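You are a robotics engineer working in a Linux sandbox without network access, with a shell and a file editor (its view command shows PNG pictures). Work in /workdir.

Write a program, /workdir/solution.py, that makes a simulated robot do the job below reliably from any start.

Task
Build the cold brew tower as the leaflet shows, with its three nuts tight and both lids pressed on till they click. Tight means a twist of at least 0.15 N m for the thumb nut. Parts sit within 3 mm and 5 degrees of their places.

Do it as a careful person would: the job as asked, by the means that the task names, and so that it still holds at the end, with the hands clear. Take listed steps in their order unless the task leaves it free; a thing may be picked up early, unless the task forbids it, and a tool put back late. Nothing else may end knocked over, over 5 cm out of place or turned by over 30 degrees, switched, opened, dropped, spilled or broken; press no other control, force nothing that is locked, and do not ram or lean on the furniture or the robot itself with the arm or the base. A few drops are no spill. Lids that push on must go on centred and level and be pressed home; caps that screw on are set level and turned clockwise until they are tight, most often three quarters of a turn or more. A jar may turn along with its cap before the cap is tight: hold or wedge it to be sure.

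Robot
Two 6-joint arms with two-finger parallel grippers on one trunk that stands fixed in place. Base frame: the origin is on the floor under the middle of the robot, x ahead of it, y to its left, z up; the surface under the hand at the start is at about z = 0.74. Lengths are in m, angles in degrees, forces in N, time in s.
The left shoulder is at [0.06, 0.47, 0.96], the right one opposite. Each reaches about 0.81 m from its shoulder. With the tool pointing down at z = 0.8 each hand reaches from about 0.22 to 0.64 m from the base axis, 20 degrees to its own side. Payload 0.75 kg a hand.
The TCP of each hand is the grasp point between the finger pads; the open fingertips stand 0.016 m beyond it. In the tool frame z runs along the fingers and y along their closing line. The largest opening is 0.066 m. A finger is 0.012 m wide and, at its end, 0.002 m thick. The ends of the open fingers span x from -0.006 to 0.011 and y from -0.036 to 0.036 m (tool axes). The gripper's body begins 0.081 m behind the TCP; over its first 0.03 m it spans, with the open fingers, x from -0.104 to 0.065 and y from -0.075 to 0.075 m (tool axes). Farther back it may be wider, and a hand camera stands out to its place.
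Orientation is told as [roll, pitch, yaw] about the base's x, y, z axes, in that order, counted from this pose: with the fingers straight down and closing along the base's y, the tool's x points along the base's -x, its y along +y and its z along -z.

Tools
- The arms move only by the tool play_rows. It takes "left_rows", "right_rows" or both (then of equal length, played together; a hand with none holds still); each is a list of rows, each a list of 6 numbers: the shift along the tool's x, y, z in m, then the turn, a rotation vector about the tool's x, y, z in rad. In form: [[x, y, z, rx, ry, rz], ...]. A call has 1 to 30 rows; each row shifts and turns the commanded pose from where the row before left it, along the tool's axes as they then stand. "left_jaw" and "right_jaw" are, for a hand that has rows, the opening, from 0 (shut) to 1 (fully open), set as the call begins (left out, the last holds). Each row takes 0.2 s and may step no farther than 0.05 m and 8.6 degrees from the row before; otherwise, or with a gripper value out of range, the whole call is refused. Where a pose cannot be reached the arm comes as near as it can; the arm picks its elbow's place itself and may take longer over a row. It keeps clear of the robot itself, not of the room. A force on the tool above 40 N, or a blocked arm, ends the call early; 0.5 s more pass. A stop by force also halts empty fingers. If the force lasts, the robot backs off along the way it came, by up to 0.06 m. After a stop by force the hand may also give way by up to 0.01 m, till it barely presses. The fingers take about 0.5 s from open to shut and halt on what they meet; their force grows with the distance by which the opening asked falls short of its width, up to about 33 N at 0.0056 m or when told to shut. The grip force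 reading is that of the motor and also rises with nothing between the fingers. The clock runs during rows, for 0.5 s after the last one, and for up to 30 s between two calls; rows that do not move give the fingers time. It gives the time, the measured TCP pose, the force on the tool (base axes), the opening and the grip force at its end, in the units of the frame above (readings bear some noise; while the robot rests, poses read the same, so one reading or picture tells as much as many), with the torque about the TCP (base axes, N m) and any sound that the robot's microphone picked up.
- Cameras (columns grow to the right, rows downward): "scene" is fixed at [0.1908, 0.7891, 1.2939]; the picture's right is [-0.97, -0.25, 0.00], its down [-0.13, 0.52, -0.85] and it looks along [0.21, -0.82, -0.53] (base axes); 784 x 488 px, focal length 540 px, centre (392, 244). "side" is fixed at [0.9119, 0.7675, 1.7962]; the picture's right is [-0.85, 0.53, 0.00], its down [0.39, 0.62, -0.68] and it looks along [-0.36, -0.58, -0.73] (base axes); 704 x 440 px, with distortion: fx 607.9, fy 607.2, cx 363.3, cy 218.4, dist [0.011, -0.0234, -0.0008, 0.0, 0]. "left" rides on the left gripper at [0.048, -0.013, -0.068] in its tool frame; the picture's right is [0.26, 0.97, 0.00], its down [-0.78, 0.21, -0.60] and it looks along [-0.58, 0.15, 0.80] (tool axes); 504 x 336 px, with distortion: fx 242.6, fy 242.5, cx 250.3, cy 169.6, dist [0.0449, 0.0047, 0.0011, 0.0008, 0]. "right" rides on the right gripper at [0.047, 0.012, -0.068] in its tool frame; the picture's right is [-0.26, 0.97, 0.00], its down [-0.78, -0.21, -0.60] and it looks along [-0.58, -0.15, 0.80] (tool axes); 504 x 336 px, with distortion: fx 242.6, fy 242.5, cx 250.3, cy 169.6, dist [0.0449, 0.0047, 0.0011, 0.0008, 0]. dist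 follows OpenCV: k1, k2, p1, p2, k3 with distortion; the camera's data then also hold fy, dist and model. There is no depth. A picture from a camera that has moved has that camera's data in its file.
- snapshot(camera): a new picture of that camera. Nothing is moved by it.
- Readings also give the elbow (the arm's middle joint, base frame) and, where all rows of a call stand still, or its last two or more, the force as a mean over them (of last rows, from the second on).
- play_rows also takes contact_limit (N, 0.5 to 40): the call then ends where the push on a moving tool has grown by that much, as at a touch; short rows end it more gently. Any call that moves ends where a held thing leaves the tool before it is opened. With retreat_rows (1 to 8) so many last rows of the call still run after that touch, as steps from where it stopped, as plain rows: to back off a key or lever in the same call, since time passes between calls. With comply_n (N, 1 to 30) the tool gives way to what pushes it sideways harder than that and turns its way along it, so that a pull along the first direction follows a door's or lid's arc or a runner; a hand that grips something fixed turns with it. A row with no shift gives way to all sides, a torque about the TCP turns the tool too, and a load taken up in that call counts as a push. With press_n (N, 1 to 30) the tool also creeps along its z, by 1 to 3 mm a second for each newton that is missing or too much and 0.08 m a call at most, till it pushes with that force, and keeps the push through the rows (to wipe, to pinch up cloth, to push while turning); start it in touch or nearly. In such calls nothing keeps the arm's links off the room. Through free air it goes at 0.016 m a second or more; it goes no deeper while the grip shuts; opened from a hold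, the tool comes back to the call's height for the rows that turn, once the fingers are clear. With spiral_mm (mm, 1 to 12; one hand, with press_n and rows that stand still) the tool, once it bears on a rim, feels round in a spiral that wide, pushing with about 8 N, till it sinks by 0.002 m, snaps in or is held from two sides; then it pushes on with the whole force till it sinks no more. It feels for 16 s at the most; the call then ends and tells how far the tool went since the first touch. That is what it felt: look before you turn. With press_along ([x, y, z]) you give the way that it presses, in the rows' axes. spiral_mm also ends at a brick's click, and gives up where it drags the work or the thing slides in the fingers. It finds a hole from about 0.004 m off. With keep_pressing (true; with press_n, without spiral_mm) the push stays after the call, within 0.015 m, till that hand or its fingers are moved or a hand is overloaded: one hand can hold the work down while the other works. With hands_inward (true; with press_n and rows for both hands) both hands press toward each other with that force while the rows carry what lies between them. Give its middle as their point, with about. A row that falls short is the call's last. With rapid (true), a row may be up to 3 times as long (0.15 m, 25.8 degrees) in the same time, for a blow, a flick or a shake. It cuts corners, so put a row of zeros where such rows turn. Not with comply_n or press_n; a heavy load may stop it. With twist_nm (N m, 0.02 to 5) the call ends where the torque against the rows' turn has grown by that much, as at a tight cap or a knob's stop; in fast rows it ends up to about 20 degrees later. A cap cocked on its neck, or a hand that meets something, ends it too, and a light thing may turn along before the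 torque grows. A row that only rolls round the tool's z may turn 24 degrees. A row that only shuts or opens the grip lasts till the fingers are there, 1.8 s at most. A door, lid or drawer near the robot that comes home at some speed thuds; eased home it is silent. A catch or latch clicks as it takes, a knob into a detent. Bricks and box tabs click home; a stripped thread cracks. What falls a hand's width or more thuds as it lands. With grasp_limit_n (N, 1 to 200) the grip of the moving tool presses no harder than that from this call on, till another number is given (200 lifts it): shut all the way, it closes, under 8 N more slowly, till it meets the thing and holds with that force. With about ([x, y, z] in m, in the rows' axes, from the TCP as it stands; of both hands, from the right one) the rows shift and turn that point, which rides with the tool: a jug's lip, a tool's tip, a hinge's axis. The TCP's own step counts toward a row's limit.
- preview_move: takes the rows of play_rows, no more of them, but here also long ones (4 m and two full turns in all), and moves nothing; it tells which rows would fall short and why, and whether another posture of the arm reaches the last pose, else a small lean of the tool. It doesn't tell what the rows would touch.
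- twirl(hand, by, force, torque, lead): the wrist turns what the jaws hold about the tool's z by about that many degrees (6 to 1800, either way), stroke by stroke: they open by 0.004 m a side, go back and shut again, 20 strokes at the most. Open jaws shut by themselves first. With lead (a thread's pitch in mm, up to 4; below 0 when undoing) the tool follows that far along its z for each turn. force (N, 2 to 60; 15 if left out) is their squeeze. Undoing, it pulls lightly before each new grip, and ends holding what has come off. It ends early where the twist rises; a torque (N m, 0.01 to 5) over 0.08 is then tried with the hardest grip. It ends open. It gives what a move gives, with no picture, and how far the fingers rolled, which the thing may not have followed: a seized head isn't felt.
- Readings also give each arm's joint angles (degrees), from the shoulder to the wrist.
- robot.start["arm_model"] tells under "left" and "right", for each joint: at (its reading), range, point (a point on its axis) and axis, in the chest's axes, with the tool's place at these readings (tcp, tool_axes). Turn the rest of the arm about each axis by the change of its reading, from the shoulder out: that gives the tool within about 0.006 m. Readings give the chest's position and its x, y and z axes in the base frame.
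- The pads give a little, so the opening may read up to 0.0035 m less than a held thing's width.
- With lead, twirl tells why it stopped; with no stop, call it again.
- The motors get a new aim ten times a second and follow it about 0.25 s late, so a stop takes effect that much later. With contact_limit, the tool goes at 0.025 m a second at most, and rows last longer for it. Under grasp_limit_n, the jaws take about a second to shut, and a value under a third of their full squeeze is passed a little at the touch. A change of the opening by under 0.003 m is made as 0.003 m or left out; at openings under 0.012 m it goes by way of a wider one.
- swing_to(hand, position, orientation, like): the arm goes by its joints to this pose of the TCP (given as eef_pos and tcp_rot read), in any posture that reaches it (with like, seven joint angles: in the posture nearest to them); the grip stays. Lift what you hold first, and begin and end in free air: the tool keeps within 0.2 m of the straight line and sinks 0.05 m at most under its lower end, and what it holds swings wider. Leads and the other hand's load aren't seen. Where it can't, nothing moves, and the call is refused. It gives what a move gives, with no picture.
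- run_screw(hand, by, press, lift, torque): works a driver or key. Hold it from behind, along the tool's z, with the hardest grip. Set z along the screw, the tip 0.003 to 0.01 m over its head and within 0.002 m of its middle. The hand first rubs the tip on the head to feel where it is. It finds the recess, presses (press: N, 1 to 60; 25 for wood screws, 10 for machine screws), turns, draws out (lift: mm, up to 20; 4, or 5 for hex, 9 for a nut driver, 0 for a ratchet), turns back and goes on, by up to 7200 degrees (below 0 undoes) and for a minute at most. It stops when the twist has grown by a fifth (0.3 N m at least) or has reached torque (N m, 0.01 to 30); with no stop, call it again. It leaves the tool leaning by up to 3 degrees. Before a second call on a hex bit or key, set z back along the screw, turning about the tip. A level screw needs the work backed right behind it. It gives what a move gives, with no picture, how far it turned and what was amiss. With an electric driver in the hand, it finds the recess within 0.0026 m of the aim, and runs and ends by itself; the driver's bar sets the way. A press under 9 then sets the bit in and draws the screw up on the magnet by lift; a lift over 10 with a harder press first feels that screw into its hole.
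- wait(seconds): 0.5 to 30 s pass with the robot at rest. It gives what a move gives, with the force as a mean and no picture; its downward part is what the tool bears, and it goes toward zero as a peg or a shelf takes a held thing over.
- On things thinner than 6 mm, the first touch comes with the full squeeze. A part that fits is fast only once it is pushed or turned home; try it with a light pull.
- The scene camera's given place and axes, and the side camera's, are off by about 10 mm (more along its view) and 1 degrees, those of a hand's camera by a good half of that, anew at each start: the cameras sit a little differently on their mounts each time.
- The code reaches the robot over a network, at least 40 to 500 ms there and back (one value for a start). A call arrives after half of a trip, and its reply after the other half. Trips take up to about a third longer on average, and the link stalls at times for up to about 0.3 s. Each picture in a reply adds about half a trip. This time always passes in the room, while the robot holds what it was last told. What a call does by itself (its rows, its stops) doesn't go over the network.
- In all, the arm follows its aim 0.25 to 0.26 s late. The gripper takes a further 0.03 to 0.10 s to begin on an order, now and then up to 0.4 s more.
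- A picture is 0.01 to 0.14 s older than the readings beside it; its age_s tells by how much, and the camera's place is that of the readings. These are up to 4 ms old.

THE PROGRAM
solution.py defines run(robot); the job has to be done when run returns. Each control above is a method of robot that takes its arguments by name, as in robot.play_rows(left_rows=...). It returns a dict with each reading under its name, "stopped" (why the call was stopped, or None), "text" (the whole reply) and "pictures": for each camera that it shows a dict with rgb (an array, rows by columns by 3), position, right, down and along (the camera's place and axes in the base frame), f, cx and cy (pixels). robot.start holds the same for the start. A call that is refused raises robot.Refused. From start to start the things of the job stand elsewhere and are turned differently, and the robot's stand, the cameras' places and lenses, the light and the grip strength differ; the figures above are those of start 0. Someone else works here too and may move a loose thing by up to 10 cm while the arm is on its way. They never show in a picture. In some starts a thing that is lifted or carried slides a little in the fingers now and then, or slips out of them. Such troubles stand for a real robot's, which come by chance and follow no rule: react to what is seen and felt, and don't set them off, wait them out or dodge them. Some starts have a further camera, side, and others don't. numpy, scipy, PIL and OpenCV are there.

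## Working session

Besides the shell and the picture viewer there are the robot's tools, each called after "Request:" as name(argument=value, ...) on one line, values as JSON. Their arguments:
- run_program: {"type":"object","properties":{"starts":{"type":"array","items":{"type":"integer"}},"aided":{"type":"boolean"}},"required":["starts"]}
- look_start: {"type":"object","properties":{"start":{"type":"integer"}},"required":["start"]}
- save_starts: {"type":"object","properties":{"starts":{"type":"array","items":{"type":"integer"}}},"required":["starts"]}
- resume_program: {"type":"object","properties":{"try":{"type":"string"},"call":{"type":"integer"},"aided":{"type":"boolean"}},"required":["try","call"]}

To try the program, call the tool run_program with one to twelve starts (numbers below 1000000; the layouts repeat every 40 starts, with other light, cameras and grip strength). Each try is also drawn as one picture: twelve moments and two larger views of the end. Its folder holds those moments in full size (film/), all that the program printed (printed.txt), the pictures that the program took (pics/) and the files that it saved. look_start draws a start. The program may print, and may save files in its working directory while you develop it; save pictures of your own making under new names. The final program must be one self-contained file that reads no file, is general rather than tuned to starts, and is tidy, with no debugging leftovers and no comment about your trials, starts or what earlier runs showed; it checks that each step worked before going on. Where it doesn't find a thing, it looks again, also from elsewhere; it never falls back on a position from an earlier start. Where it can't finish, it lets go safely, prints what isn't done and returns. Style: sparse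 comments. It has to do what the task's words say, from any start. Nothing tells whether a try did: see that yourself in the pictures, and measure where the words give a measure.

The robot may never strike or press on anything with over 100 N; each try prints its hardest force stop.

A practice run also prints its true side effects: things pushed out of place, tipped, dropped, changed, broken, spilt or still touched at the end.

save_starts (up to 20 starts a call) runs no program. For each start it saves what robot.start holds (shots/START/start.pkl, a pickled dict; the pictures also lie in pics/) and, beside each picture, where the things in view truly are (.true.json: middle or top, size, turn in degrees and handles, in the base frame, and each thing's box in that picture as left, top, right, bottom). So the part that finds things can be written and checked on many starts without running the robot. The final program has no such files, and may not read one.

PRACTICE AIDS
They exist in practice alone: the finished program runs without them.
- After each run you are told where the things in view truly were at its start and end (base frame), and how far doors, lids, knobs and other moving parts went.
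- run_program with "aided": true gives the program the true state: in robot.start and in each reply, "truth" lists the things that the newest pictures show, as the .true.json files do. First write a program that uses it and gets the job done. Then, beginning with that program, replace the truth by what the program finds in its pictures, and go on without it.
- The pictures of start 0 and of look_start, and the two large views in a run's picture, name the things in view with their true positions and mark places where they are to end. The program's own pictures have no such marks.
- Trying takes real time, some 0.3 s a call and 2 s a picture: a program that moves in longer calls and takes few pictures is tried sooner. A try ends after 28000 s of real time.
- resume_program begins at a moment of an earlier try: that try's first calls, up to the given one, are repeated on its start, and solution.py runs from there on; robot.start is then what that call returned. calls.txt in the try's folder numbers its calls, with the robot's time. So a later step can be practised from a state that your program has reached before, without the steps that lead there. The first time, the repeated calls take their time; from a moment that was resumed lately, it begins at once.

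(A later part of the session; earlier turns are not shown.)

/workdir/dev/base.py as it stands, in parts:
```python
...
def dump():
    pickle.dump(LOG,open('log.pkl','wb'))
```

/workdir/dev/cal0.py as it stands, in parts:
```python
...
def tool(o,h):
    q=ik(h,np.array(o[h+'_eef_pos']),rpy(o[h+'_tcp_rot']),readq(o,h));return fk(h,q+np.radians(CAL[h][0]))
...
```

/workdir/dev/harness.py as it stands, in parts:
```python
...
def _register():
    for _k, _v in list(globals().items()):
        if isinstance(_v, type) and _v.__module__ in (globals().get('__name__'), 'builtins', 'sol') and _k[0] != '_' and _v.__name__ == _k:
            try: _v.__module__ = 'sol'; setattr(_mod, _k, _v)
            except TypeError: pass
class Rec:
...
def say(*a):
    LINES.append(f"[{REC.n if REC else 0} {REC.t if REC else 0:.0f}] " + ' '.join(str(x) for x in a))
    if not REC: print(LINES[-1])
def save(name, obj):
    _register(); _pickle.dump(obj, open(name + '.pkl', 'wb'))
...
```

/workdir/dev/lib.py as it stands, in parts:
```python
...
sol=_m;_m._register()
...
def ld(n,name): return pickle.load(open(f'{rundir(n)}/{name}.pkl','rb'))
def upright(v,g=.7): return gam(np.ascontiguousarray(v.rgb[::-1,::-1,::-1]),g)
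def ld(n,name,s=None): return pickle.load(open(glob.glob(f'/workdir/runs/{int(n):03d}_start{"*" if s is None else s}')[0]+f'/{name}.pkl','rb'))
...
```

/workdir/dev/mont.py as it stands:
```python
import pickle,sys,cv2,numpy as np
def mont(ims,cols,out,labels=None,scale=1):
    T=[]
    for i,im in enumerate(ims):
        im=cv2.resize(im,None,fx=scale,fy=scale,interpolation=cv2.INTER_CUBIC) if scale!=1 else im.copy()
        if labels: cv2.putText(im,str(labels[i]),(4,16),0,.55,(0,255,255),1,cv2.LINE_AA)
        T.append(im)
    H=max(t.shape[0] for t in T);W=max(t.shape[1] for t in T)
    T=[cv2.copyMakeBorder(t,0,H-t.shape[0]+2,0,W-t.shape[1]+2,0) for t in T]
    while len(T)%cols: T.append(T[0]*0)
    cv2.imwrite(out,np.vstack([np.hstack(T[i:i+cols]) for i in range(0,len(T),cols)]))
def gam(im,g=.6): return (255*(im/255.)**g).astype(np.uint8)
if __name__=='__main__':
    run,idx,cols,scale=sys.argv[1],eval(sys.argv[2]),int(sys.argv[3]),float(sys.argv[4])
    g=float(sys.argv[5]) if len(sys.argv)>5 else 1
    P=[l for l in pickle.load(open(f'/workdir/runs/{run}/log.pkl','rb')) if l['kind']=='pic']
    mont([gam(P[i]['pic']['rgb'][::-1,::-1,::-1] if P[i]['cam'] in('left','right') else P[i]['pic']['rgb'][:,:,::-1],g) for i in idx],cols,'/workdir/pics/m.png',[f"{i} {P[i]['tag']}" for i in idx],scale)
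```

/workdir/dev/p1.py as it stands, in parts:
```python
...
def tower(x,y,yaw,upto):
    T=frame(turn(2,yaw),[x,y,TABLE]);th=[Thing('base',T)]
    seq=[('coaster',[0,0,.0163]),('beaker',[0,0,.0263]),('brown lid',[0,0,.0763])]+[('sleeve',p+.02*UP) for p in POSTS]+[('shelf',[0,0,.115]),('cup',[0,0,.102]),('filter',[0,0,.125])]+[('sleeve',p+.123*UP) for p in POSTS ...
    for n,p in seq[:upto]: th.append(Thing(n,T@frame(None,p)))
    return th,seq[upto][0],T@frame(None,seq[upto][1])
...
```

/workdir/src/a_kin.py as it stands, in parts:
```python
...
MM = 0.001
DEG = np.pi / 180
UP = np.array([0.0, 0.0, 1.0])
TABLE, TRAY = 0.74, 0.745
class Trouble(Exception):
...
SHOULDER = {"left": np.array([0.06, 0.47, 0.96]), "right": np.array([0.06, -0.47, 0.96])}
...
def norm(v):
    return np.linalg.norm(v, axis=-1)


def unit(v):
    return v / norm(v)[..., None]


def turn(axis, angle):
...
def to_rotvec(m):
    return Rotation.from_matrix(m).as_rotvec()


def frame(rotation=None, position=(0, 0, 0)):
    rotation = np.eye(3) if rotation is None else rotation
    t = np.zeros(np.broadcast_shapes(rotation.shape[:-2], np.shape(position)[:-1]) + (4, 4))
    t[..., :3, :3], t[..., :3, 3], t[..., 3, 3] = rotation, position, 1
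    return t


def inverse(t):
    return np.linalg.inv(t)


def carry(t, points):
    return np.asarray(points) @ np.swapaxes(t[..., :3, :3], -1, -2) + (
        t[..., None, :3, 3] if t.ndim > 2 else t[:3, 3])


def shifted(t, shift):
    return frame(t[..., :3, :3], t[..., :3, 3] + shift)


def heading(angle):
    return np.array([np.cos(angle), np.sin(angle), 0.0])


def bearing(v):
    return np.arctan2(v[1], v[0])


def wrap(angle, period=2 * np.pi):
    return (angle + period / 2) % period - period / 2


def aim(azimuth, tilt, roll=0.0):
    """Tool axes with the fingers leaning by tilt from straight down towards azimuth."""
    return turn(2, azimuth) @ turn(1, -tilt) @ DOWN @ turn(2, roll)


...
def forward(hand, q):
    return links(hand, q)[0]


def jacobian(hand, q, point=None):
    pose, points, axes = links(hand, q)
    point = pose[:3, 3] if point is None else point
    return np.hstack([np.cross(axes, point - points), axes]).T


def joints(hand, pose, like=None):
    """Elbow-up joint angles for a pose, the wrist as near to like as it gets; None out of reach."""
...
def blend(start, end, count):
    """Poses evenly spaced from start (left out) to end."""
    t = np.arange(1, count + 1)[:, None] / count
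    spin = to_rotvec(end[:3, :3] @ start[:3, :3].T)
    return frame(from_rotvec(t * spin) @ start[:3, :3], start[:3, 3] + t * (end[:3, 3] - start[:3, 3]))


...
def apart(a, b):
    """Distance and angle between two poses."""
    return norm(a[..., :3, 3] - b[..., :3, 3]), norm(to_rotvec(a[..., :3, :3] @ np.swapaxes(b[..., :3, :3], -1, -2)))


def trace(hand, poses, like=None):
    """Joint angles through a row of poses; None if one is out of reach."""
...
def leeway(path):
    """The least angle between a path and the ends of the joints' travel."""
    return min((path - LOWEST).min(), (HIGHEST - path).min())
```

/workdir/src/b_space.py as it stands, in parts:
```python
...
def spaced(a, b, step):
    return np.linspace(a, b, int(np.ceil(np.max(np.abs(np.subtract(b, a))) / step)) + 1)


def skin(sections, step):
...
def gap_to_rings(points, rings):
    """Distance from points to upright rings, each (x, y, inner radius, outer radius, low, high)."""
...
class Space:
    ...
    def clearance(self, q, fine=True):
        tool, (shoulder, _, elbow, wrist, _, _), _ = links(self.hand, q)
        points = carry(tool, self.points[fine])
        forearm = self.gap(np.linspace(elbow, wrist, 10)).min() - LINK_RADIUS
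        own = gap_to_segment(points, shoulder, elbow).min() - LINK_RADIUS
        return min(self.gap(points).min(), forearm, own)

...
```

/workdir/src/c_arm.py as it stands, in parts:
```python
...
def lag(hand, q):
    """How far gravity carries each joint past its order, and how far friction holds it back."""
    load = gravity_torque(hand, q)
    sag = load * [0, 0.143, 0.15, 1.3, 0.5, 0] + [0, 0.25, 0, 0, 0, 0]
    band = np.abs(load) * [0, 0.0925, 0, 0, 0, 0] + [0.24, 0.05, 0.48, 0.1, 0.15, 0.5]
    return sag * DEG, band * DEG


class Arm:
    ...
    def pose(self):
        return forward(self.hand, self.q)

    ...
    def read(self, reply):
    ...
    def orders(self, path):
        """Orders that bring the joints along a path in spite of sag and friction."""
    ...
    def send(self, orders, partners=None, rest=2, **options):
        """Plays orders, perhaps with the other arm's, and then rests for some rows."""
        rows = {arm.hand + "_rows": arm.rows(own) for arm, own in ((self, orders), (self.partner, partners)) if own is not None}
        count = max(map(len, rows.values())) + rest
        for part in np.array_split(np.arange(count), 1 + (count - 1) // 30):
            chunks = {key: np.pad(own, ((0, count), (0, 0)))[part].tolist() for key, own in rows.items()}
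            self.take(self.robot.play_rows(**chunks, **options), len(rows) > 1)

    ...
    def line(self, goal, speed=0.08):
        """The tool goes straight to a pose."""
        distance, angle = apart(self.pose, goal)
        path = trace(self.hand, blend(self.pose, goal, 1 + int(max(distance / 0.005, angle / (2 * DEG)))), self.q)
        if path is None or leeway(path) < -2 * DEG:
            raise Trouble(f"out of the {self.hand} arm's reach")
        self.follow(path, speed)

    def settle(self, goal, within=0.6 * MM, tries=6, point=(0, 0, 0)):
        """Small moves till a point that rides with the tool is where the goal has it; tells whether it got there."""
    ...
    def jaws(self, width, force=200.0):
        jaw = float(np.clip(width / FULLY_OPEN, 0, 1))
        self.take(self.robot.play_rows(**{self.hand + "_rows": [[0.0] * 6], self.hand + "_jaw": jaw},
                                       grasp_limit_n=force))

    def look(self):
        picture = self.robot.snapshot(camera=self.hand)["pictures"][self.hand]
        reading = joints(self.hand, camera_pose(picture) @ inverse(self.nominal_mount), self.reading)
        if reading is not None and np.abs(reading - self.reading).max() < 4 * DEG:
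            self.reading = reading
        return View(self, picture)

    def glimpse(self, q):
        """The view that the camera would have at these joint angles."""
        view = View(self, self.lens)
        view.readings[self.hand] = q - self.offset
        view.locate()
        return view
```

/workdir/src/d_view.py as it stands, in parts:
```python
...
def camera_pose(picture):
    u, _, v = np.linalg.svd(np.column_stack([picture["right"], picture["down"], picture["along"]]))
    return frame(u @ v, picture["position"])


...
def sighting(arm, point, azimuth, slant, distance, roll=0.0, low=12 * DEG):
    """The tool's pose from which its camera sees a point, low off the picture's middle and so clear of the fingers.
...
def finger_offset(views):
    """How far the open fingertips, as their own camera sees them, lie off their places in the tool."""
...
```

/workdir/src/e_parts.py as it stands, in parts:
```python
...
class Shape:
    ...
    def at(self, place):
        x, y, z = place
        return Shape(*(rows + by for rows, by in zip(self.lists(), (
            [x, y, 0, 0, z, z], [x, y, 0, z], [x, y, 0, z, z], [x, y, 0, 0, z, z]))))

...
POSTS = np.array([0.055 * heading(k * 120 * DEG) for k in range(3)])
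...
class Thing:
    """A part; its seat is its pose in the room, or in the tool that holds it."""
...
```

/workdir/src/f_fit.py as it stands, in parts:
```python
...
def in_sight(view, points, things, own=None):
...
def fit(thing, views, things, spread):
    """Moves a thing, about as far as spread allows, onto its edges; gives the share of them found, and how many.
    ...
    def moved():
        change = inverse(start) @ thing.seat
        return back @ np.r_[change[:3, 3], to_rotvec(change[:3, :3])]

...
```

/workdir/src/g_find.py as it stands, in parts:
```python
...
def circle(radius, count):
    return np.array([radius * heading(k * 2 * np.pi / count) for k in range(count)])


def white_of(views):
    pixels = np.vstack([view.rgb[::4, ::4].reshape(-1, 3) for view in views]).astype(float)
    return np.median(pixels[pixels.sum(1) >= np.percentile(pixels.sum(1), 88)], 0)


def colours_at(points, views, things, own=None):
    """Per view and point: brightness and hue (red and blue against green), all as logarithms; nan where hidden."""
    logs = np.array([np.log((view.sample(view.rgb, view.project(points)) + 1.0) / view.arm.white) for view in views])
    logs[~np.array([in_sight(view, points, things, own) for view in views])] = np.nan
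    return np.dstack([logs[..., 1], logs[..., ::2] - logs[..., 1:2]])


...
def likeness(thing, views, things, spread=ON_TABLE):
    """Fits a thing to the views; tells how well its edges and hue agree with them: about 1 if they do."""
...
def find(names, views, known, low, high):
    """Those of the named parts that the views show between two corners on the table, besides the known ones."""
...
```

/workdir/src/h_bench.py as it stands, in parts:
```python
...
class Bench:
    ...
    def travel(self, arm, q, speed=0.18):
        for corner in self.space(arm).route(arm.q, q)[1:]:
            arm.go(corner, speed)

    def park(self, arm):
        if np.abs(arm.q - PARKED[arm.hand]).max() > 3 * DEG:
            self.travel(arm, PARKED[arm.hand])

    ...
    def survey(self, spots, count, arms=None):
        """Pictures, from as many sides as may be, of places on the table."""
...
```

```bash
cd /workdir; cat > src/i_grips.py <<'E'


# ---------------------------------------------------------------- choosing grips

PAD = np.array([3.5, 0, 10]) * MM
Grip = collections.namedtuple("Grip", "aside height width opening force tilts")
Way = collections.namedtuple("Way", "mark tool path")


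def grips(aside, height, width, opening, force, tilts):
    """Ways to hold a part: where the pads' middle lies from its axis and above its foot, and the jaws' widths, in mm."""
    return [Grip(side * MM, height * MM, width * MM, opening * MM, force, np.radians(tilts)) for side in {aside, -aside}]


GRIPS = {"coaster": grips(0, 12, 58.4, 66, 12, range(30, 56, 5)),
         "beaker": grips(23.5, 56, 3, 16, 15, range(50, 61, 5)) + grips(0, 52, 50, 64, 12, range(70, 81, 5)),
         "brown lid": grips(15.5, 18, 21, 29, 20, range(9, 14)),
         "cup": grips(0, 57, 46, 60, 12, range(60, 81, 5)) + grips(21.5, 60, 3, 16, 15, range(50, 61, 5)),
         "filter": grips(0, 57, 12.6, 30, 15, range(20, 71, 10)),
         "sleeve": grips(0, 84, 18, 36, 20, range(35, 76, 10)),
         "shelf": grips(42, 4, 52, 66, 200, range(20, 61, 10)),
         "nut": grips(0, 11, 25, 42, 15, range(10, 51, 10)),
         "tank": grips(0, 60, 58, 66, 12, range(20, 66, 10)),
         "pale lid": grips(0, 15, 59.8, 66, 20, range(15, 56, 10)),
         "needle": grips(0, 86, 16, 34, 15, range(20, 71, 10))}


def seat_in(arm, grip, tilt, pad=PAD):
    """The pose in the tool of a part that is held upright."""
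    axes = aim(0.0, tilt)
    return inverse(frame(axes, [0, grip.aside, grip.height] - axes @ (pad + arm.fingers)))


def comfort(path):
    """About 1 for a path that stays well off the joints' ends, the stretched elbow and the straight wrist."""
    bent = np.abs(path[:, 4]).min() * (np.ptp(np.sign(path[:, 4])) == 0)
    return min(leeway(path) / (10 * DEG), (bent - 8 * DEG) / (12 * DEG))


def way_down(space, tool, rise):
    """The tool's way straight down to a pose; its mark is above 0 where it will do and about 1 where it is good."""
    path = trace(space.hand, shifted(tool, spaced(rise, 0, 0.06)[:, None] * UP))
    if path is None or comfort(path) < 0:
        return Way(-9.0, tool, None)
    ease = min(comfort(path), 1.5)
    room = min(space.clearance(q) for q in path[::-1][:3]) / (9 * MM)
    return Way(min(ease, room, 1) * (1 + 0.1 * (ease + min(room, 2) - np.abs(path[:, 3]).max() / 2)), tool, path)


def best_way(space, pose, seat, rise, threefold=False):
    """The best way down to a part that is to sit so in the tool, over the turns that leave the part the same."""
    def best(turns):
        ways = [way_down(space, tool, rise) for tool in pose @ frame(turn(2, np.radians(turns))) @ inverse(seat)]
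        return max(zip(ways, turns), key=lambda pair: pair[0].mark)

    way, angle = best(range(0, 360, 120 if threefold else 6))
    return way if threefold or not -0.3 < way.mark < 1 else best(range(angle - 4, angle + 5))[0]


def aligned(tool, load, target):
    """The pose near the tool's in which it holds its load at the target."""
    spin = bearing((inverse(target) @ tool @ load.seat)[:, 0])
    return target @ frame(turn(2, spin - wrap(spin, 120 * DEG) * (load.name == "shelf"))) @ inverse(load.seat)


def in_hand(thing):
    """The twists by which a held thing may differ from what is known."""
    back = inverse(thing.seat)
    shifts, turns = back[:3, :3] * [1.5 * MM, MM, 1.5 * MM], back[:3, :3] * [1.2 * DEG, 3 * DEG, 1.2 * DEG]
    return np.block([[shifts, np.cross(carry(back, PAD), turns.T).T], [np.zeros((3, 3)), turns]])
E
cat > src/j_hands.py <<'E'


# ---------------------------------------------------------------- handling parts

STANDING = np.array([2.5 * MM, 2.5 * MM, 1.5 * MM, 0, 0, 3 * DEG])
IN_TOWER = np.array([MM, MM, MM, 0.5 * DEG, 0.5 * DEG, DEG])


def surface(thing):
    return carry(thing.pose, thing.shape.skin[::1 + len(thing.shape.skin) // 30])


class Hands(Bench):
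    """Looking closely, taking parts up and setting them down."""

    def __init__(self, robot):
        super().__init__(robot)
        self.built = []

    def viewpoints(self, arm, probes, count, slants, distances, through=()):
        """One or two postures from which the places of some points are best measured."""
        centre, space, pool = probes.mean(0), self.space(arm, other=bool(arm.partner.ahead)), []
        things = [thing for thing in self.things if thing not in through]
        for azimuth, slant, distance in itertools.product(range(0, 360, 15), slants, distances):
            q = joints(arm.hand, sighting(arm, centre, azimuth * DEG, slant * DEG, distance))
            if q is not None and comfort(q[None]) > 0.3 and space.clearance(q, False) > 0.022:
                view = arm.glimpse(q)
                ray = unit(centre - view.eye)
                pool.append((q, in_sight(view, probes, things).mean() ** 2 * (np.eye(3) - np.outer(ray, ray)) / distance**2))
        if not pool:
            raise Trouble(f"the {arm.hand} camera can't get a view")
        postures, gains = map(np.array, zip(*pool))
        picks = np.array(list(itertools.combinations_with_replacement(range(len(pool)), count)))
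        doubt = np.trace(np.linalg.inv(gains[picks].sum(1) + np.eye(3)), axis1=1, axis2=2)
        effort = np.abs(postures[picks] - arm.q).max(2).mean(1) + np.ptp(postures[picks], axis=1).max(1)
        return list(postures[picks[np.argmin(doubt * (1 + 0.1 * effort) * self.rng.uniform(1, 1.1, len(picks)))]])

    def views_from(self, arm, postures):
        views = []
        for q in sorted(postures, key=lambda q: np.abs(q - arm.q).max()):
            if np.abs(q - arm.q).max() > 1.5 * DEG:
                self.travel(arm, q)
            views.append(arm.look())
        return views

    def search(self, thing):
        """Finds a part that isn't where it was: first near that place, then all over the table."""
        self.things.remove(thing)
        for reach, count in ((0.15, 6), (0.2, 8), (2.0, 18)):
            spots = self.spots[norm(self.spots[:, :2] - thing.place[:2]) < reach]
            self.unseen = [(*thing.place[:2], 0, 0.1 + thing.shape.radius, 0, TRAY + thing.shape.height)]
            views = self.survey(spots, count)
            self.unseen = []
            found = find([thing.name], views, self.things, spots.min(0)[:2] - 0.03, spots.max(0)[:2] + 0.03)
            say('search', thing.name, reach, [t.place * 1000 for t in found])  #D
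            if found:
                thing.seat = found[0].seat
                self.things.append(thing)
                return
        raise Trouble(f"the {thing.name} is nowhere to be seen")

    def inspect(self, arm, thing):
        """Close views of a loose part, which is searched for if it has moved."""
        for _ in range(3):
            self.park(arm.partner)
            slants = (45, 60) if thing.shape.glass or thing.name == "base" else (25, 40, 55)
            distances = 0.11 + thing.shape.height / 2 + thing.shape.radius + np.array([0.02, 0.06, 0.12, 0.2])
            views = self.views_from(arm, self.viewpoints(arm, surface(thing), 2, slants, distances, [thing]))
            was = thing.seat
            score = likeness(thing, views, self.things, STANDING)
            say('inspect', thing.name, round(score, 2), (thing.place - was[:3, 3]) * 1000, thing.place * 1000); keep('inspect', views, [thing], self)  #D
            if score > 0.6:
                return views
            thing.seat = was
            self.search(thing)
            arm = self.nearest_arm(thing)
        raise Trouble(f"the {thing.name} can't be made out")

    def nearest_arm(self, thing):
        return min(self.arms, key=lambda arm: norm(thing.place - SHOULDER[arm.hand]))

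    def rise_over(self, target):
        """How far above its target a part is clear of the tower."""
        return max(carry(part.pose, part.shape.height * UP)[2] for part in self.built) + 0.014 - target[2, 3]

    def plan(self, arm, thing, target, choices, rise):
        """The grip with which an arm best takes a part and brings it to a target: mark, grip and way down to the part."""
        best, shelf = (0.0, None, None), thing.name == "shelf"
        for grip in choices:
            here = self.space(arm, [thing], width=grip.opening, other=False)
            there = self.space(arm, [thing], width=min(grip.opening, grip.width + 7 * MM), other=False)
            for tilt, spin in itertools.product(grip.tilts, range(0, 120, 6 if shelf else 120)):
                seat = seat_in(arm, grip, tilt) @ frame(turn(2, spin * DEG))
                put = best_way(there, target, seat, rise, shelf)
                if put.mark > best[0]:
                    take = best_way(here, thing.pose, seat, 0.07, shelf)
                    best = max(best, (0.8 * min(put.mark, take.mark) + 0.2 * min(1, put.mark, take.mark) * take.mark, grip, take),
                               key=lambda option: option[0])
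        return best

    def take(self, arm, thing, grip, way, views):
        """Grips a part, after a last look from just above it, and lifts it."""
        seat = inverse(way.tool) @ thing.pose
        rise = thing.shape.height - grip.height + 0.02
        self.park(arm.partner)
        arm.jaws(grip.opening)
        self.travel(arm, way.path[0])
        arm.line(shifted(way.tool, rise * UP))
        view, was = arm.look(), thing.seat
        share, count = fit(thing, [view], self.things, STANDING)
        thing.seat = was
        score = likeness(thing, [view, *views], self.things, 0.5 * STANDING)
        say('last look', round(share, 2), count, round(score, 2), (thing.place - was[:3, 3]) * 1000); keep('last', [view], [thing], self)  #D
        if share < (0.2 if thing.shape.glass else 0.35) or score < 0.5:
            arm.line(forward(arm.hand, way.path[0]))
            raise Trouble(f"the {thing.name} has moved")
        goal = thing.pose @ inverse(seat)
        arm.settle(shifted(goal, (rise - 0.009) * UP), 0.8 * MM, 3, PAD)
        arm.line(goal, 0.04)
        arm.settle(goal, 1.2 * MM, 2, PAD)
        arm.jaws(0, grip.force)
        say('grip', round(arm.width * 1000, 1), (carry(arm.pose, PAD) - carry(goal, PAD)) * 1000)  #D
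        if not -4.5 * MM < arm.width - grip.width < 2.5 * MM or arm.width < 0.6 * MM:
            arm.jaws(grip.opening)
            arm.line(forward(arm.hand, way.path[0]))
            raise Trouble(f"the {thing.name} wasn't caught")
        thing.seat = inverse(arm.pose) @ thing.pose
        thing.seat[1, 3] = seat[1, 3]
        thing.holder, arm.load, arm.grip = arm, thing, grip
        arm.line(shifted(arm.pose, 0.07 * UP), 0.06)
        self.regard(arm, [arm.look()])

    def regard(self, arm, views):
        """Measures how a part sits in the hand."""
        load, was = arm.load, arm.load.seat
        for scale in (1, 3):
            load.seat = was
            share, count = fit(load, views, self.things, scale * in_hand(load))
            d = inverse(was) @ load.seat; say('in hand', scale, round(share, 2), count, 'pad', (carry(inverse(d), carry(inverse(was), PAD)) - carry(inverse(was), PAD)) * -1000, 'foot', d[:3, 3] * 1000, np.degrees(to_rotvec(load.seat[:3, :3] @ was[:3, :3].T)), round(arm.width * 1000, 1))  #D
            if share > (0.3 if load.shape.glass else 0.5):
                break
        keep('hand', views, [load], self)  #D

    def refit_tower(self, views):
        """Moves the base and all that is built on it onto the views."""
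        base = self.built[0]
        solid = [part.shape.at(carry(inverse(base.seat), part.place)) for part in self.built[1:] if not part.shape.glass]
        whole = Thing("tower", frame(turn(2, bearing(base.seat[:, 0])), base.place), sum(solid, base.shape))
        loose = [thing for thing in self.things if thing not in self.built]
        share, count = fit(whole, views, loose, np.array([2 * MM, 2 * MM, MM, 0.2 * DEG, 0.2 * DEG, 1.5 * DEG]))
        move = whole.seat @ inverse(base.seat)
        say('tower', round(share, 2), count, (whole.place - base.place) * 1000, np.degrees(to_rotvec(move[:3, :3])))  #D
        if share < 0.4:
            keep('tower', views, [whole], self)  #D
            raise Trouble("the tower isn't where it was")
        for part in self.built:
            part.seat = move @ part.seat

    def gauge(self, arm, mate, postures):
        """Measures the held part and the tower in the same views, those of the other arm included."""
        views = self.views_from(arm.partner, postures) + [arm.look()]
        self.regard(arm, views)
        self.refit_tower(views)
        if mate is not self.built[0]:
            was = mate.place  #D
            share, count = fit(mate, views, self.things, IN_TOWER)
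            say('mate', round(share, 2), count, (mate.place - was) * 1000)  #D
        keep('gauge', views, [arm.load, mate], self)  #D

    def bring(self, arm, mate, place, entry):
        """Holds the load just over where it enters its mate; gives the postures from which the other arm watches."""
        load, target = arm.load, mate.pose @ frame(None, place)
        space = self.space(arm, width=min(arm.grip.opening, arm.width + 7 * MM), load=False, other=False)
        way = best_way(space, target, load.seat, self.rise_over(target), load.name == "shelf")
        say('bring', round(way.mark, 2), None if way.path is None else np.degrees(way.path[[0, -1]]).round().tolist())  #D
        if way.mark < 0.1:
            raise Trouble(f"no way to bring the {load.name} in")
        self.travel(arm, way.path[0])
        arm.ahead = list(forward(arm.hand, way.path))
        zone = carry(target, np.vstack([circle(min(load.shape.radius, 0.055), 8) + z * UP for z in (entry - 0.01, entry + 0.02)]))
        hover = shifted(way.tool, (entry + 0.012) * UP)
        if way.mark < 0.9:
            self.refit_tower(self.views_from(arm.partner, self.viewpoints(arm.partner, zone, 2, (45, 60), (0.2, 0.26))))
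            hover = shifted(aligned(way.tool, load, mate.pose @ frame(None, place)), (entry + 0.012) * UP)
        arm.line(hover)
        return self.viewpoints(arm.partner, zone, 2, (50, 65, 80), (0.15, 0.19, 0.24, 0.3), [load, mate])

    def insert(self, arm, mate, place, entry, postures):
        """Feels the held part into its mate, measuring afresh whenever it stands on the rim; gives the tool's goal."""
        load = arm.load
        for attempt in range(8):
            self.gauge(arm, mate, postures)
            goal = aligned(arm.pose, load, mate.pose @ frame(None, place))
            foot = load.seat[:3, 3]
            say('off', (carry(arm.pose, foot) - carry(goal, foot)) * 1000, round(np.degrees(apart(arm.pose, goal)[1]), 1))  #D
            arm.settle(shifted(goal, (entry + 0.005) * UP), 0.6 * MM, 6, foot)
            say('settled', (carry(arm.pose, foot) - carry(goal, foot)) * 1000)  #D
            depth = max(entry - 0.007, 0)
            arm.line(shifted(goal, depth * UP), 0.025)
            say('probed', (carry(arm.pose, foot) - carry(goal, foot) - depth * UP) * 1000, arm.force)  #D
            if load.place[2] - carry(goal, foot)[2] < depth + 3 * MM:
                return goal
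            arm.line(shifted(goal, (entry + 0.008) * UP), 0.04)
        raise Trouble(f"the {load.name} doesn't go in")

    def lower(self, arm, goal):
        """Lowers the load in stages; gives how far above the goal it came to rest."""
        foot = arm.load.seat[:3, 3]
        for height in spaced(arm.load.place[2] - carry(goal, foot)[2], -0.5 * MM, 0.04)[1:]:
            arm.line(shifted(goal, height * UP), 0.04)
            say('lower', round(height * 1000), (arm.load.place - carry(goal, foot) - height * UP) * 1000, arm.force)  #D
            if arm.load.place[2] - carry(goal, foot)[2] > height + 5 * MM:
                break
        return arm.load.place[2] - carry(goal, foot)[2]

    def let_go(self, arm, pose):
        load = arm.load
        arm.jaws(min(arm.grip.opening, arm.width + 9 * MM))
        load.holder, load.seat, arm.load = None, pose, None

    def withdraw(self, arm, height):
        """Straight up till the fingers are above a height."""
        arm.line(shifted(arm.pose, 0.012 * UP), 0.04)
        arm.line(shifted(arm.pose, max(height + 0.028 - arm.pose[2, 3], 0.01) * UP))
        arm.ahead = []
E
cat > src/k_tower.py <<'E'


# ---------------------------------------------------------------- the tower

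ROD_TOP = 0.235
STIFFNESS = np.array([3.3, 3.3, 3.0, 1.95, 1.95, 1.0]) / DEG


class Builder(Hands):
    """The leaflet's steps."""

    def named(self, name):
        return [thing for thing in self.things if thing.name == name and thing not in self.built]

    def last_built(self, name):
        return [part for part in self.built if part.name == name][-1]

    def map_mat(self, views):
        """For points on the table: how far the bare mat reaches round them."""
        base = self.built[0]
        grid = np.dstack(np.meshgrid(np.arange(0.18, 0.7, 0.005), np.arange(-0.4, 0.35, 0.005), [base.place[2]]))
        points = grid.reshape(-1, 3)
        colours = np.ma.median(np.ma.masked_invalid(colours_at(points, views, self.things)), 0)
        distance = norm(points - base.place)
        mat = np.ma.median(colours[(distance > 0.08) & (distance < 0.1)], 0)
        unlike = norm(np.ma.filled((colours - mat) * [0.25, 1, 1], 0)) > 0.15
        unlike = ndimage.binary_opening(unlike.reshape(grid.shape[:2]) & (distance.reshape(grid.shape[:2]) > 0.08), np.ones((3, 3)))
        self.mat = points, ndimage.distance_transform_edt(np.pad(~unlike, 1))[1:-1, 1:-1].ravel() * 0.005

    def free_spots(self, radius, without):
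        """Points on the mat with that much room round them, and the rings of what stands about."""
        points, room = self.mat
        rings = [ring for thing in self.things if thing not in without and not thing.holder for ring in thing.rings()]
        rings = np.array(rings) * [1, 1, 0, 1, 0, 1] - [0, 0, 1, 0, 0, 0]
        points = points[room > radius]
        return points[gap_to_rings(points, rings) > radius], rings

    def stand(self):
        """Slides the base to where both arms reach over it, with a rod towards each shoulder."""
        base = self.built[0]
        for _ in range(5):
            self.inspect(self.nearest_arm(base), base)
            spots, rings = self.free_spots(0.088, self.built)
            spots = np.array([spot for spot in spots if gap_to_rings(np.linspace(base.place, spot, 12)[2:], rings).min() > 0.08]
                             + [base.place])
            spot = spots[np.argmin(np.maximum(spots[:, 0], 0.33) + np.abs(spots[:, 1] + 0.02))]
            yaw = bearing(base.seat[:, 0])
            base.seat = frame(turn(2, wrap(yaw, 120 * DEG)), base.place)
            say('stand', base.place * 1000, np.degrees(wrap(yaw, 120 * DEG)), 'to', spot * 1000)  #D
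            if norm((spot - base.place)[:2]) < 0.012 and abs(wrap(yaw, 120 * DEG)) < 8 * DEG:
                return
            self.slide(frame(None, [*spot[:2], base.place[2]]))
        raise Trouble("the base doesn't go where it is wanted")

    def slide(self, target):
        """Draws the base along by a rod in each hand, or only some way with one hand if the other can't reach."""
        base, plans = self.built[0], {}
        start = base.seat
        poses = np.concatenate([[start], blend(start, target, 24)])
        grip = grips(0, 58, 6, 26, 200, range(45, 76, 10))[0]
        for arm, post in zip(self.arms, POSTS[1:]):
            spaces = []
            for base.seat in (start, target):
                spaces.append(self.space(arm, width=grip.opening, other=False))
            options = []
            for tilt, swing in itertools.product(grip.tilts, range(-40, 41, 10)):
                rods = frame(turn(2, bearing(start[:3, 3] - SHOULDER[arm.hand]) + swing * DEG), carry(poses, post[None])[:, 0])
                tools = rods @ inverse(seat_in(arm, grip, tilt))
                path = trace(arm.hand, tools)
                if path is not None:
                    ends = (way_down(space, tool, 0.0).mark for space, tool in zip(spaces, tools[[0, -1]]))
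                    options.append((min(comfort(path), *ends) - abs(swing) / 400, tools, path))
            if options and max(option[0] for option in options) > 0.3:
                plans[arm] = max(options, key=lambda option: option[0])[1:]
        base.seat = start
        say('slide', [a.hand for a in plans])  #D
        if not plans:
            raise Trouble("the base is out of reach")
        for arm, (tools, _) in plans.items():
            arm.jaws(grip.opening)
            self.travel(arm, joints(arm.hand, tools[0] @ frame(None, -0.04 * UP)))
            arm.line(tools[0], 0.05)
            arm.settle(tools[0], 1.2 * MM, 2)
            arm.jaws(0)
            say('rod', arm.width * 1000)  #D
        if all(arm.width > 2 * MM for arm in plans):
            first = next(iter(plans))
            first.send(*(arm.orders(path[1:]) for arm, (_, path) in plans.items()))
            base.seat = target
        for arm in plans:
            arm.jaws(grip.opening)
        for arm in plans:
            arm.line(arm.pose @ frame(None, -0.05 * UP), 0.05)
        if len(plans) < 2:
            self.search(base)

    def fetch(self, name, target, choices=None):
        """Takes a loose part up so that it can be brought to a target; gives the arm that holds it."""
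        thing = min(self.named(name), key=lambda thing: norm(thing.place - target[:3, 3]))
        views = self.inspect(self.nearest_arm(thing), thing)
        plans = [(*self.plan(arm, thing, target, choices or GRIPS[name], self.rise_over(target)), arm) for arm in self.arms]
        mark, grip, way, arm = max(plans, key=lambda plan: plan[0])
        say('plan', name, [round(p[0], 2) for p in plans], grip and (grip.aside, round(np.degrees(np.arccos(-way.tool[2, 2]))), np.degrees(way.path[-1]).round()))  #D
        if mark < 0.2:
            raise Trouble(f"no grip for the {name}")
        self.take(arm, thing, grip, way, views)
        return arm

    def check(self, part, mate, place, views):
        """How far a part that was set down lies from its place."""
        self.refit_tower(views)
        share, count = fit(part, views, self.things, 2 * IN_TOWER)
        off = inverse(mate.pose @ frame(None, place)) @ part.pose
        say('CHECK', part.name, round(share, 2), count, off[:3, 3] * 1000, np.degrees(off[:2, 2])); keep('check', views, [part, mate], self)  #D
        return off

    def add(self, name, mate, place, entry):
        """Sets a part into its mate: place is in the mate's frame, entry how far above that they first meet."""
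        place = np.array(place, float)
        arm = self.fetch(name, mate.pose @ frame(None, place))
        part = arm.load
        postures = self.bring(arm, mate, place, entry)
        goal = self.insert(arm, mate, place, entry, postures)
        self.lower(arm, goal)
        self.let_go(arm, goal @ part.seat)
        self.withdraw(arm, max(part.place[2] + part.shape.height, self.built[0].place[2] + ROD_TOP))
        self.park(arm)
        self.check(part, mate, place, self.views_from(arm.partner, postures))
        self.built.append(part)
E
cat >> dev/harness.py <<'E'
def keep(tag, views, things, b):
    KEEP.append((len(LINES), tag, [(v.arm.hand, cv2.imencode('.png', v.rgb)[1], v.pose, v.tools, v.widths) for v in views],
                 [(t.name, t.seat, t.holder and t.holder.hand, t.shape if t.name == 'tower' else None) for t in things],
                 [(t.name, t.seat, t.holder and t.holder.hand) for t in b.things if t not in things]))
def restore(robot, path):
    _register()
    b = _pickle.load(open(path, 'rb'))
    for a in b.arms: a.robot = robot
    return b
def checkpoint(b, name):
    say('CHECKPOINT', name); save('cp_' + name, b)
    open('say.txt', 'w').write('\n'.join(LINES) + '\n')
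E
cat > dev/prep.py <<'E'
from lib import *
for s in (1,3,5,7,11,14,17,20,26,31):
    b,cal,views,truth=ld(14,'survey',s);F=pickle.load(open(f'/tmp/found{s}.pkl','rb'))[1]
    b.__class__=Builder;b.unseen=[];b.things=F;b.built=[t for t in F if t.name=='base']
    for a in b.arms:
        own=[v for v in cal if v.arm is a];a.white,a.fingers,a.ahead=white_of(own),finger_offset(own),[]
    spots = np.array([[x, y, 0.77] for x in np.arange(0.25, 0.77, 0.04) for y in np.arange(-0.7, 0.58, 0.04)])
    b.spots = spots[((spots - b.leaflet[0]) @ b.leaflet[1] < -0.02) | (abs(spots[:, 1] - b.leaflet[0][1]) > 0.2)]
    b.map_mat(views)
    S,_=b.free_spots(.088,b.built);k=np.argmin(np.maximum(S[:,0],.33)+np.abs(S[:,1]+.02))
    print(s,b.built[0].place,S[k],S.min(0),S.max(0),open(f'/workdir/runs/014_start{s}/calls.txt').read().split('\n')[-2])
    pickle.dump(b,open(f'/workdir/dev/b{s}.pkl','wb'))
E
cd dev; python3 prep.py
```

```text
1 [0.39 0.06 0.74] [ 0.31 -0.01  0.74] [ 0.31 -0.01  0.74] [0.59 0.1  0.74] 96 181.7 s snapshot
3 [ 0.48 -0.13  0.74] [ 0.32 -0.04  0.74] [ 0.32 -0.18  0.74] [ 0.59 -0.04  0.74] 97 160.3 s snapshot
5 [ 0.48 -0.13  0.74] [ 0.33 -0.08  0.74] [ 0.31 -0.18  0.74] [ 0.56 -0.07  0.74] 93 161.2 s snapshot
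7 [ 0.49 -0.02  0.74] [ 0.36 -0.02  0.74] [ 0.36 -0.06  0.74] [0.61 0.03 0.74] 94 168.8 s snapshot
11 [ 0.45 -0.13  0.74] [ 0.36 -0.07  0.74] [ 0.36 -0.16  0.74] [ 0.61 -0.07  0.74] 95 159.1 s snapshot
14 [ 0.39 -0.17  0.74] [ 0.31 -0.12  0.74] [ 0.31 -0.21  0.74] [ 0.58 -0.12  0.74] 94 154.8 s snapshot
17 [ 0.44 -0.03  0.74] [ 0.37 -0.02  0.74] [ 0.37 -0.08  0.74] [0.61 0.05 0.74] 93 168.7 s snapshot
20 [ 0.57 -0.01  0.74] [ 0.36 -0.02  0.74] [ 0.36 -0.06  0.74] [0.61 0.03 0.74] 93 182.8 s snapshot
26 [ 0.47 -0.12  0.74] [ 0.36 -0.07  0.74] [ 0.36 -0.17  0.74] [ 0.61 -0.06  0.74] 94 183.4 s snapshot
31 [0.44 0.03 0.74] [ 0.32 -0.01  0.74] [ 0.31 -0.01  0.74] [0.57 0.09 0.74] 94 168.1 s snapshot
```

```bash
cd /workdir; cat >> src/k_tower.py <<'E'

    def lay_coaster(self):
        """The open hand doesn't pass between the rods, so the coaster is set on the plate and pushed into its recess."""
        base, recess = self.built[0], np.array([0, 0, 16.3 * MM])
        pushes = []
        for arm, tilt in itertools.product(self.arms, np.radians([45, 52])):
            seat = seat_in(arm, Grip(0, 14 * MM, 0, 0, 0, 0), tilt, np.array([-2, 0, 16]) * MM) @ frame(None, [0.028, 0, 0])
            space = self.space(arm, width=0.016, other=False)
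            for gap in np.radians([60, 180, 300]):
                end = base.pose @ frame(turn(2, gap + np.pi), recess) @ inverse(seat)
                start = way_down(space, shifted(end, 0.06 * base.pose[:3, :3] @ heading(gap)), 0.07)
                pushes.append((min(way_down(space, end, 0).mark, start.mark) + 0.3 * (arm is self.nearest_arm(self.named("coaster")[0])), arm, gap, seat))
        _, pusher, gap, seat = max(pushes, key=lambda push: push[0])
        place = 0.048 * heading(gap) + 0.02 * UP
        arm = self.fetch("coaster", base.pose @ frame(None, place))
        coaster = arm.load
        postures = self.bring(arm, base, place, 0)
        goal = self.insert(arm, base, place, 0, postures)
        self.let_go(arm, goal @ coaster.seat)
        self.withdraw(arm, base.place[2] + 0.08)
        pusher.jaws(0.016)
        end = base.pose @ frame(turn(2, gap + np.pi), recess) @ inverse(seat)
        start = way_down(self.space(pusher, other=False), shifted(end, 0.06 * base.pose[:3, :3] @ heading(gap)), 0.05)
        self.travel(pusher, start.path[0])
        pusher.line(start.tool)
        pusher.settle(start.tool, 0.8 * MM, 3)
        pusher.line(end, 0.025)
        say('pushed', (pusher.pose - end)[:3, 3] * 1000)  #D
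        pusher.line(start.tool)
        pusher.line(forward(pusher.hand, start.path[0]))
        self.park(pusher)
        coaster.seat = base.pose @ frame(None, recess)
        self.check(coaster, base, recess, self.views_from(arm.partner, postures))
        self.built.append(coaster)

    def press(self, lid, mate, place, arm):
        """Presses a lid home with the fingertips, giving each joint the lead that makes the force point straight down."""
        top = lid.pose @ frame(None, lid.shape.height * UP)
        space = self.space(arm, [lid], width=0.022, other=False)
        ways = [best_way(space, top, seat_in(arm, Grip(0, 0, 0, 0, 0, 0), tilt * DEG, np.array([8.5, 0, 16]) * MM), self.rise_over(top))
                for tilt in (9, 11, 13, 20, 30, 45, 60)]
        way = max(ways, key=lambda way: min(way.mark, 0.5) + way.tool[2, 2] * -0.5 + 0.01 * way.mark)
        say('press', [round(w.mark, 2) for w in ways], np.degrees(np.arccos(-way.tool[2, 2])))  #D
        arm.jaws(0.022)
        self.travel(arm, way.path[0])
        arm.line(shifted(way.tool, 0.006 * UP))
        arm.settle(shifted(way.tool, 0.004 * UP), 0.8 * MM, 4)
        arm.heard = ""
        tip = np.array([8.5, 0, 16]) * MM + arm.fingers
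        home = (mate.pose @ frame(None, place))[2, 3] - lid.place[2]
        for force in range(0, 41, 4):
            pose = shifted(way.tool, max(home, -force * MM) * UP)
            q = joints(arm.hand, pose, arm.q)
            lead = jacobian(arm.hand, q, carry(pose, tip))[:3].T @ (-force * UP) / STIFFNESS
            arm.send(np.array([q - arm.offset - lag(arm.hand, q)[0] + lead]))
            say('force', force, (carry(arm.pose, tip) - carry(way.tool, tip)) * 1000, np.degrees(arm.q - q), arm.force, arm.heard)  #D
            if "click" in arm.heard:
                break
        arm.line(shifted(way.tool, 0.01 * UP), 0.03)
        self.withdraw(arm, max(lid.place[2] + lid.shape.height, self.built[0].place[2] + ROD_TOP))
E
cat > dev/seq.py <<'E'
def _steps(b):
    base = b.built[0]; L = b.last_built
    def lid(name, mate, z):
        b.add(name, L(mate), [0, 0, z], 0.01)
        checkpoint(b, 'lid_' + mate); b.press(L(name), L(mate), [0, 0, z], b.right)
        probes = surface(L(name)); b.park(b.right)
        b.check(L(name), L(mate), [0, 0, z], b.views_from(b.left, b.viewpoints(b.left, probes, 2, (65, 80), (.15, .2, .25), [L(name)])))
    S = {'stand': b.stand, 'coaster': b.lay_coaster, 'beaker': lambda: b.add('beaker', L('coaster'), [0, 0, .01], .003),
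         'brown': lambda: lid('brown lid', 'beaker', .05),
         'shelf0': lambda: b.add('shelf', base, [0, 0, .115], .12), 'shelf1': lambda: b.add('shelf', base, [0, 0, .218], .017),
         'cup': lambda: b.add('cup', L('shelf'), [0, 0, -.013], .021), 'filter': lambda: b.add('filter', L('cup'), [0, 0, .023], .041),
         'tank': lambda: b.add('tank', L('shelf'), [0, 0, -.008], .016), 'pale': lambda: lid('pale lid', 'tank', .062),
         'needle': lambda: b.add('needle', L('pale lid'), [0, 0, -.055], .071)}
    for k in range(3):
        S[f'low{k}'] = lambda k=k: b.add('sleeve', base, POSTS[k] + .02 * UP, .215)
        S[f'high{k}'] = lambda k=k: b.add('sleeve', base, POSTS[k] + .123 * UP, .112)
    return S
def do(b, names):
    for n in names.split():
        say('=====', n); _steps(b)[n](); checkpoint(b, n)
def start_no(): return int(_os.getcwd().split('start')[-1])
E
cat > dev/fake1.py <<'E'
from fake0 import *
class Fake1(Fake):
    def play_rows(s,**kw):
        for h in SHOULDER:
            if h+'_jaw' in kw: s.w[h]=kw[h+'_jaw']*.066 or s.next
        return super().play_rows(**kw)
def fake(s):
    f=Fake1(s);f.next=.006;R=sol.REC=sol.Rec(f);b=sol.restore(R,f'/workdir/dev/b{s}.pkl')
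    for a in b.arms: f.q[a.hand]=a.reading-lag(a.hand,a.reading)[0]
    f.snapshot=lambda camera:{'pictures':{camera:dict(f.start['pictures'][camera],position=[9,9,9])}}
    sol.fit=lambda *a,**k:(.8,200);sol.likeness=lambda *a,**k:1.;sol.keep=lambda *a:0;sol.save=lambda *a:0
    l0=sol.lag;sol.lag=lambda h,q:(l0(h,q)[0],0*l0(h,q)[1])
    t0=sol.Hands.take
    def take(self,arm,thing,grip,*a): f.next=grip.width;return t0(self,arm,thing,grip,*a)
    sol.Hands.take=take
    def say(*a):
        if a[0] in SHOW: print(f'[{R.n} {f.t:.0f} {time.process_time():.0f}]',*a,flush=True)
    sol.say=say
    return b
SHOW=('plan','bring','slide','stand','press')
if __name__=='__main__':
    exec(open('/workdir/dev/seq.py').read(),sol.__dict__)
    b=fake(int(sys.argv[1]));sol.do(b,sys.argv[2])
E
cd dev; timeout 550 python3 fake1.py 7 "stand coaster beaker brown low0 low1 low2 shelf0 cup filter high0 high1 high2 shelf1 tank pale needle"
```

```text
[5 10 1] stand [493.31 -23.63 740.92] -34.86091522542106 to [360.   -20.   740.92]
[5 10 1] slide ['left', 'right']
[32 72 2] stand [360.   -20.   740.92] 0.0 to [360.   -20.   740.92]Traceback (most recent call last):
  File "/workdir/dev/fake1.py", line 23, in <module>
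    b=fake(int(sys.argv[1]));sol.do(b,sys.argv[2])
                             ~~~~~~^^^^^^^^^^^^^^^
  File "<string>", line 20, in do
  File "/workdir/src/k_tower.py", line 144, in lay_coaster
    arm = self.fetch("coaster", base.pose @ frame(None, place))
  File "/workdir/src/k_tower.py", line 103, in fetch
    say('plan', name, [round(p[0], 2) for p in plans], grip and (grip.aside, round(np.degrees(np.arccos(-way.tool[2, 2]))), np.degrees(way.path[-1]).round()))  #D
                                                                                                                                       ~~~~~~~~^^^^
TypeError: 'NoneType' object is not subscriptable
```

```bash
cd /workdir; python3 - <<'E'
p='/workdir/src/j_hands.py';s=open(p).read()
a=s.index("                    best = max(best, (0.8");b=s.index("        return best\n")
s=s[:a]+'''                    mark = min(put.mark, 0.8 * take.mark + 0.2 * put.mark, 1.25 * take.mark)
                    best = (mark, grip, take) if mark > best[0] else best
'''+s[b:]
open(p,'w').write(s)
E
cd dev; ALL="stand coaster beaker brown low0 low1 low2 shelf0 cup filter high0 high1 high2 shelf1 tank pale needle"; (timeout 550 python3 fake1.py 7 "$ALL" > /tmp/o1 2>&1 & timeout 550 python3 fake1.py 14 "$ALL" > /tmp/o2 2>&1; wait); cut -c1-220 /tmp/o1 /tmp/o2
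```

```text
[5 10 1] stand [493.31 -23.63 740.92] -34.86091522542106 to [360.   -20.   740.92]
[5 10 1] slide ['left', 'right']
[32 72 2] stand [360.   -20.   740.92] 0.0 to [360.   -20.   740.92]
[38 86 5] plan coaster [0.0, np.float64(0.57)] (0.0, 55, array([ -14.,   41.,  112.,   56.,   68., -152.]))
[47 97 5] bring 0.56 [[33.0, 28.0, 76.0, 56.0, 80.0, -100.0], [33.0, 51.0, 83.0, 65.0, 65.0, -127.0]]
[87 182 9] plan beaker [0.0, np.float64(1.17)] (0.0235, 60, array([ 19.,  55.,  71., -90.,  32., 111.]))
[96 193 9] bring 1.19 [[71.0, 11.0, 96.0, -64.0, 39.0, 81.0], [71.0, 35.0, 108.0, -112.0, 37.0, 140.0]]
[129 268 16] plan brown lid [0.0, np.float64(0.6)] (0.0155, 9, array([ 29.,  27., 114.,  -8.,  47., 143.]))
[139 285 16] bring 0.6 [[58.0, 32.0, 51.0, 1.0, 87.0, -6.0], [58.0, 38.0, 75.0, 1.0, 58.0, -7.0]]
[170 350 22] press [np.float64(0.39), np.float64(0.66), np.float64(0.93), np.float64(0.18), np.float64(-0.01), np.float64(0.73), np.float64(0.97)] 10.999999999999993
[200 407 24] plan sleeve [np.float64(1.21), 0.0] (0.0, 45, array([-42.,  51.,  63.,  51.,  52., -87.]))
[209 417 25] bring 1.21 [[-42.0, 36.0, 43.0, -39.0, 78.0, 61.0], [-42.0, 45.0, 73.0, -53.0, 50.0, 91.0]]
[239 479 27] plan sleeve [np.float64(1.22), 0.0] (0.0, 35, array([-36.,  50.,  61.,  37.,  60., -83.]))
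[248 489 27] bring 1.22 [[-45.0, 35.0, 40.0, -36.0, 104.0, 83.0], [-45.0, 41.0, 75.0, -37.0, 71.0, 107.0]]
[279 556 30] plan sleeve [np.float64(1.22), 0.0] (0.0, 35, array([-33.,  49.,  63.,  38.,  64., -91.]))
[288 567 30] bring 1.22 [[-71.0, 37.0, 37.0, 25.0, 81.0, -46.0], [-71.0, 42.0, 73.0, 36.0, 46.0, -69.0]]
[317 627 35] plan shelf [np.float64(1.27), 0.0] (0.042, 50, array([-19.,  50.,  85., -53.,  70., 132.]))
[326 639 35] bring 1.27 [[-72.0, 25.0, 80.0, 52.0, 67.0, -91.0], [-72.0, 36.0, 89.0, 62.0, 56.0, -110.0]]
[352 690 40] plan cup [0.0, np.float64(1.23)] (-0.021500000000000002, 60, array([ 34.,  48.,  84., -65.,  73., 129.]))
[361 702 40] bring 1.23 [[76.0, 40.0, 49.0, -59.0, 104.0, 97.0], [76.0, 47.0, 65.0, -57.0, 92.0, 117.0]]
Traceback (most recent call last):
  File "/workdir/dev/fake1.py", line 23, in <module>
    b=fake(int(sys.argv[1]));sol.do(b,sys.argv[2])
                             ~~~~~~^^^^^^^^^^^^^^^
  File "<string>", line 20, in do
  File "<string>", line 11, in <lambda>
  File "/workdir/src/k_tower.py", line 123, in add
    goal = self.insert(arm, mate, place, entry, postures)
  File "/workdir/src/j_hands.py", line 192, in insert
    self.gauge(arm, mate, postures)
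    ~~~~~~~~~~^^^^^^^^^^^^^^^^^^^^^
  File "/workdir/src/j_hands.py", line 161, in gauge
    views = self.views_from(arm.partner, postures) + [arm.look()]
            ~~~~~~~~~~~~~~~^^^^^^^^^^^^^^^^^^^^^^^
  File "/workdir/src/j_hands.py", line 42, in views_from
    self.travel(arm, q)
    ~~~~~~~~~~~^^^^^^^^
  File "/workdir/src/h_bench.py", line 24, in travel
    for corner in self.space(arm).route(arm.q, q)[1:]:
                  ~~~~~~~~~~~~~~~~~~~~~^^^^^^^^^^
  File "/workdir/src/b_space.py", line 130, in route
    return self.wander(trees, margin)
           ~~~~~~~~~~~^^^^^^^^^^^^^^^
  File "/workdir/src/b_space.py", line 151, in wander
    raise Trouble(f"no free way for the {self.hand} arm")
sol.Trouble: no free way for the left arm
[4 8 1] stand [ 388.86 -174.41  743.76] 52.337212901274626 to [ 310.   -125.    743.76]
[4 8 1] slide []
Traceback (most recent call last):
  File "/workdir/dev/fake1.py", line 23, in <module>
    b=fake(int(sys.argv[1]));sol.do(b,sys.argv[2])
                             ~~~~~~^^^^^^^^^^^^^^^
  File "<string>", line 20, in do
  File "/workdir/src/k_tower.py", line 52, in stand
    self.slide(frame(None, [*spot[:2], base.place[2]]))
    ~~~~~~~~~~^^^^^^^^^^^^^^^^^^^^^^^^^^^^^^^^^^^^^^^^^
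  File "/workdir/src/k_tower.py", line 78, in slide
    raise Trouble("the base is out of reach")
sol.Trouble: the base is out of reach
```

```bash
cd /workdir/dev; cat > v7.py <<'E'
from lib import *
S=pickle.load(open('/workdir/shots/14/start.pkl','rb'));ims=[]
for k in S['pictures']:
    if k in('left','right'): continue
    p=S['pictures'][k];im=gam(p['rgb'][...,::-1].copy(),.6);T=camera_pose(p)
    def pr(P):
        c=carry(inverse(T),np.array(P,float));return np.int32(c[:,:2]/c[:,2:]*p['f']+[p['cx'],p['cy']])
    for x,z,c in((.215,.84,(0,255,0)),(.15,.84,(0,0,255)),(.215,.74,(0,255,255)),(.15,.74,(255,0,0))):
        cv2.polylines(im,[pr([[x,y,z] for y in np.linspace(-.5,.4,10)])],False,c,1)
    ims.append(im)
mont(ims,2,'../pics/m.png')
E
python3 v7.py
```

```text
(no output)
```

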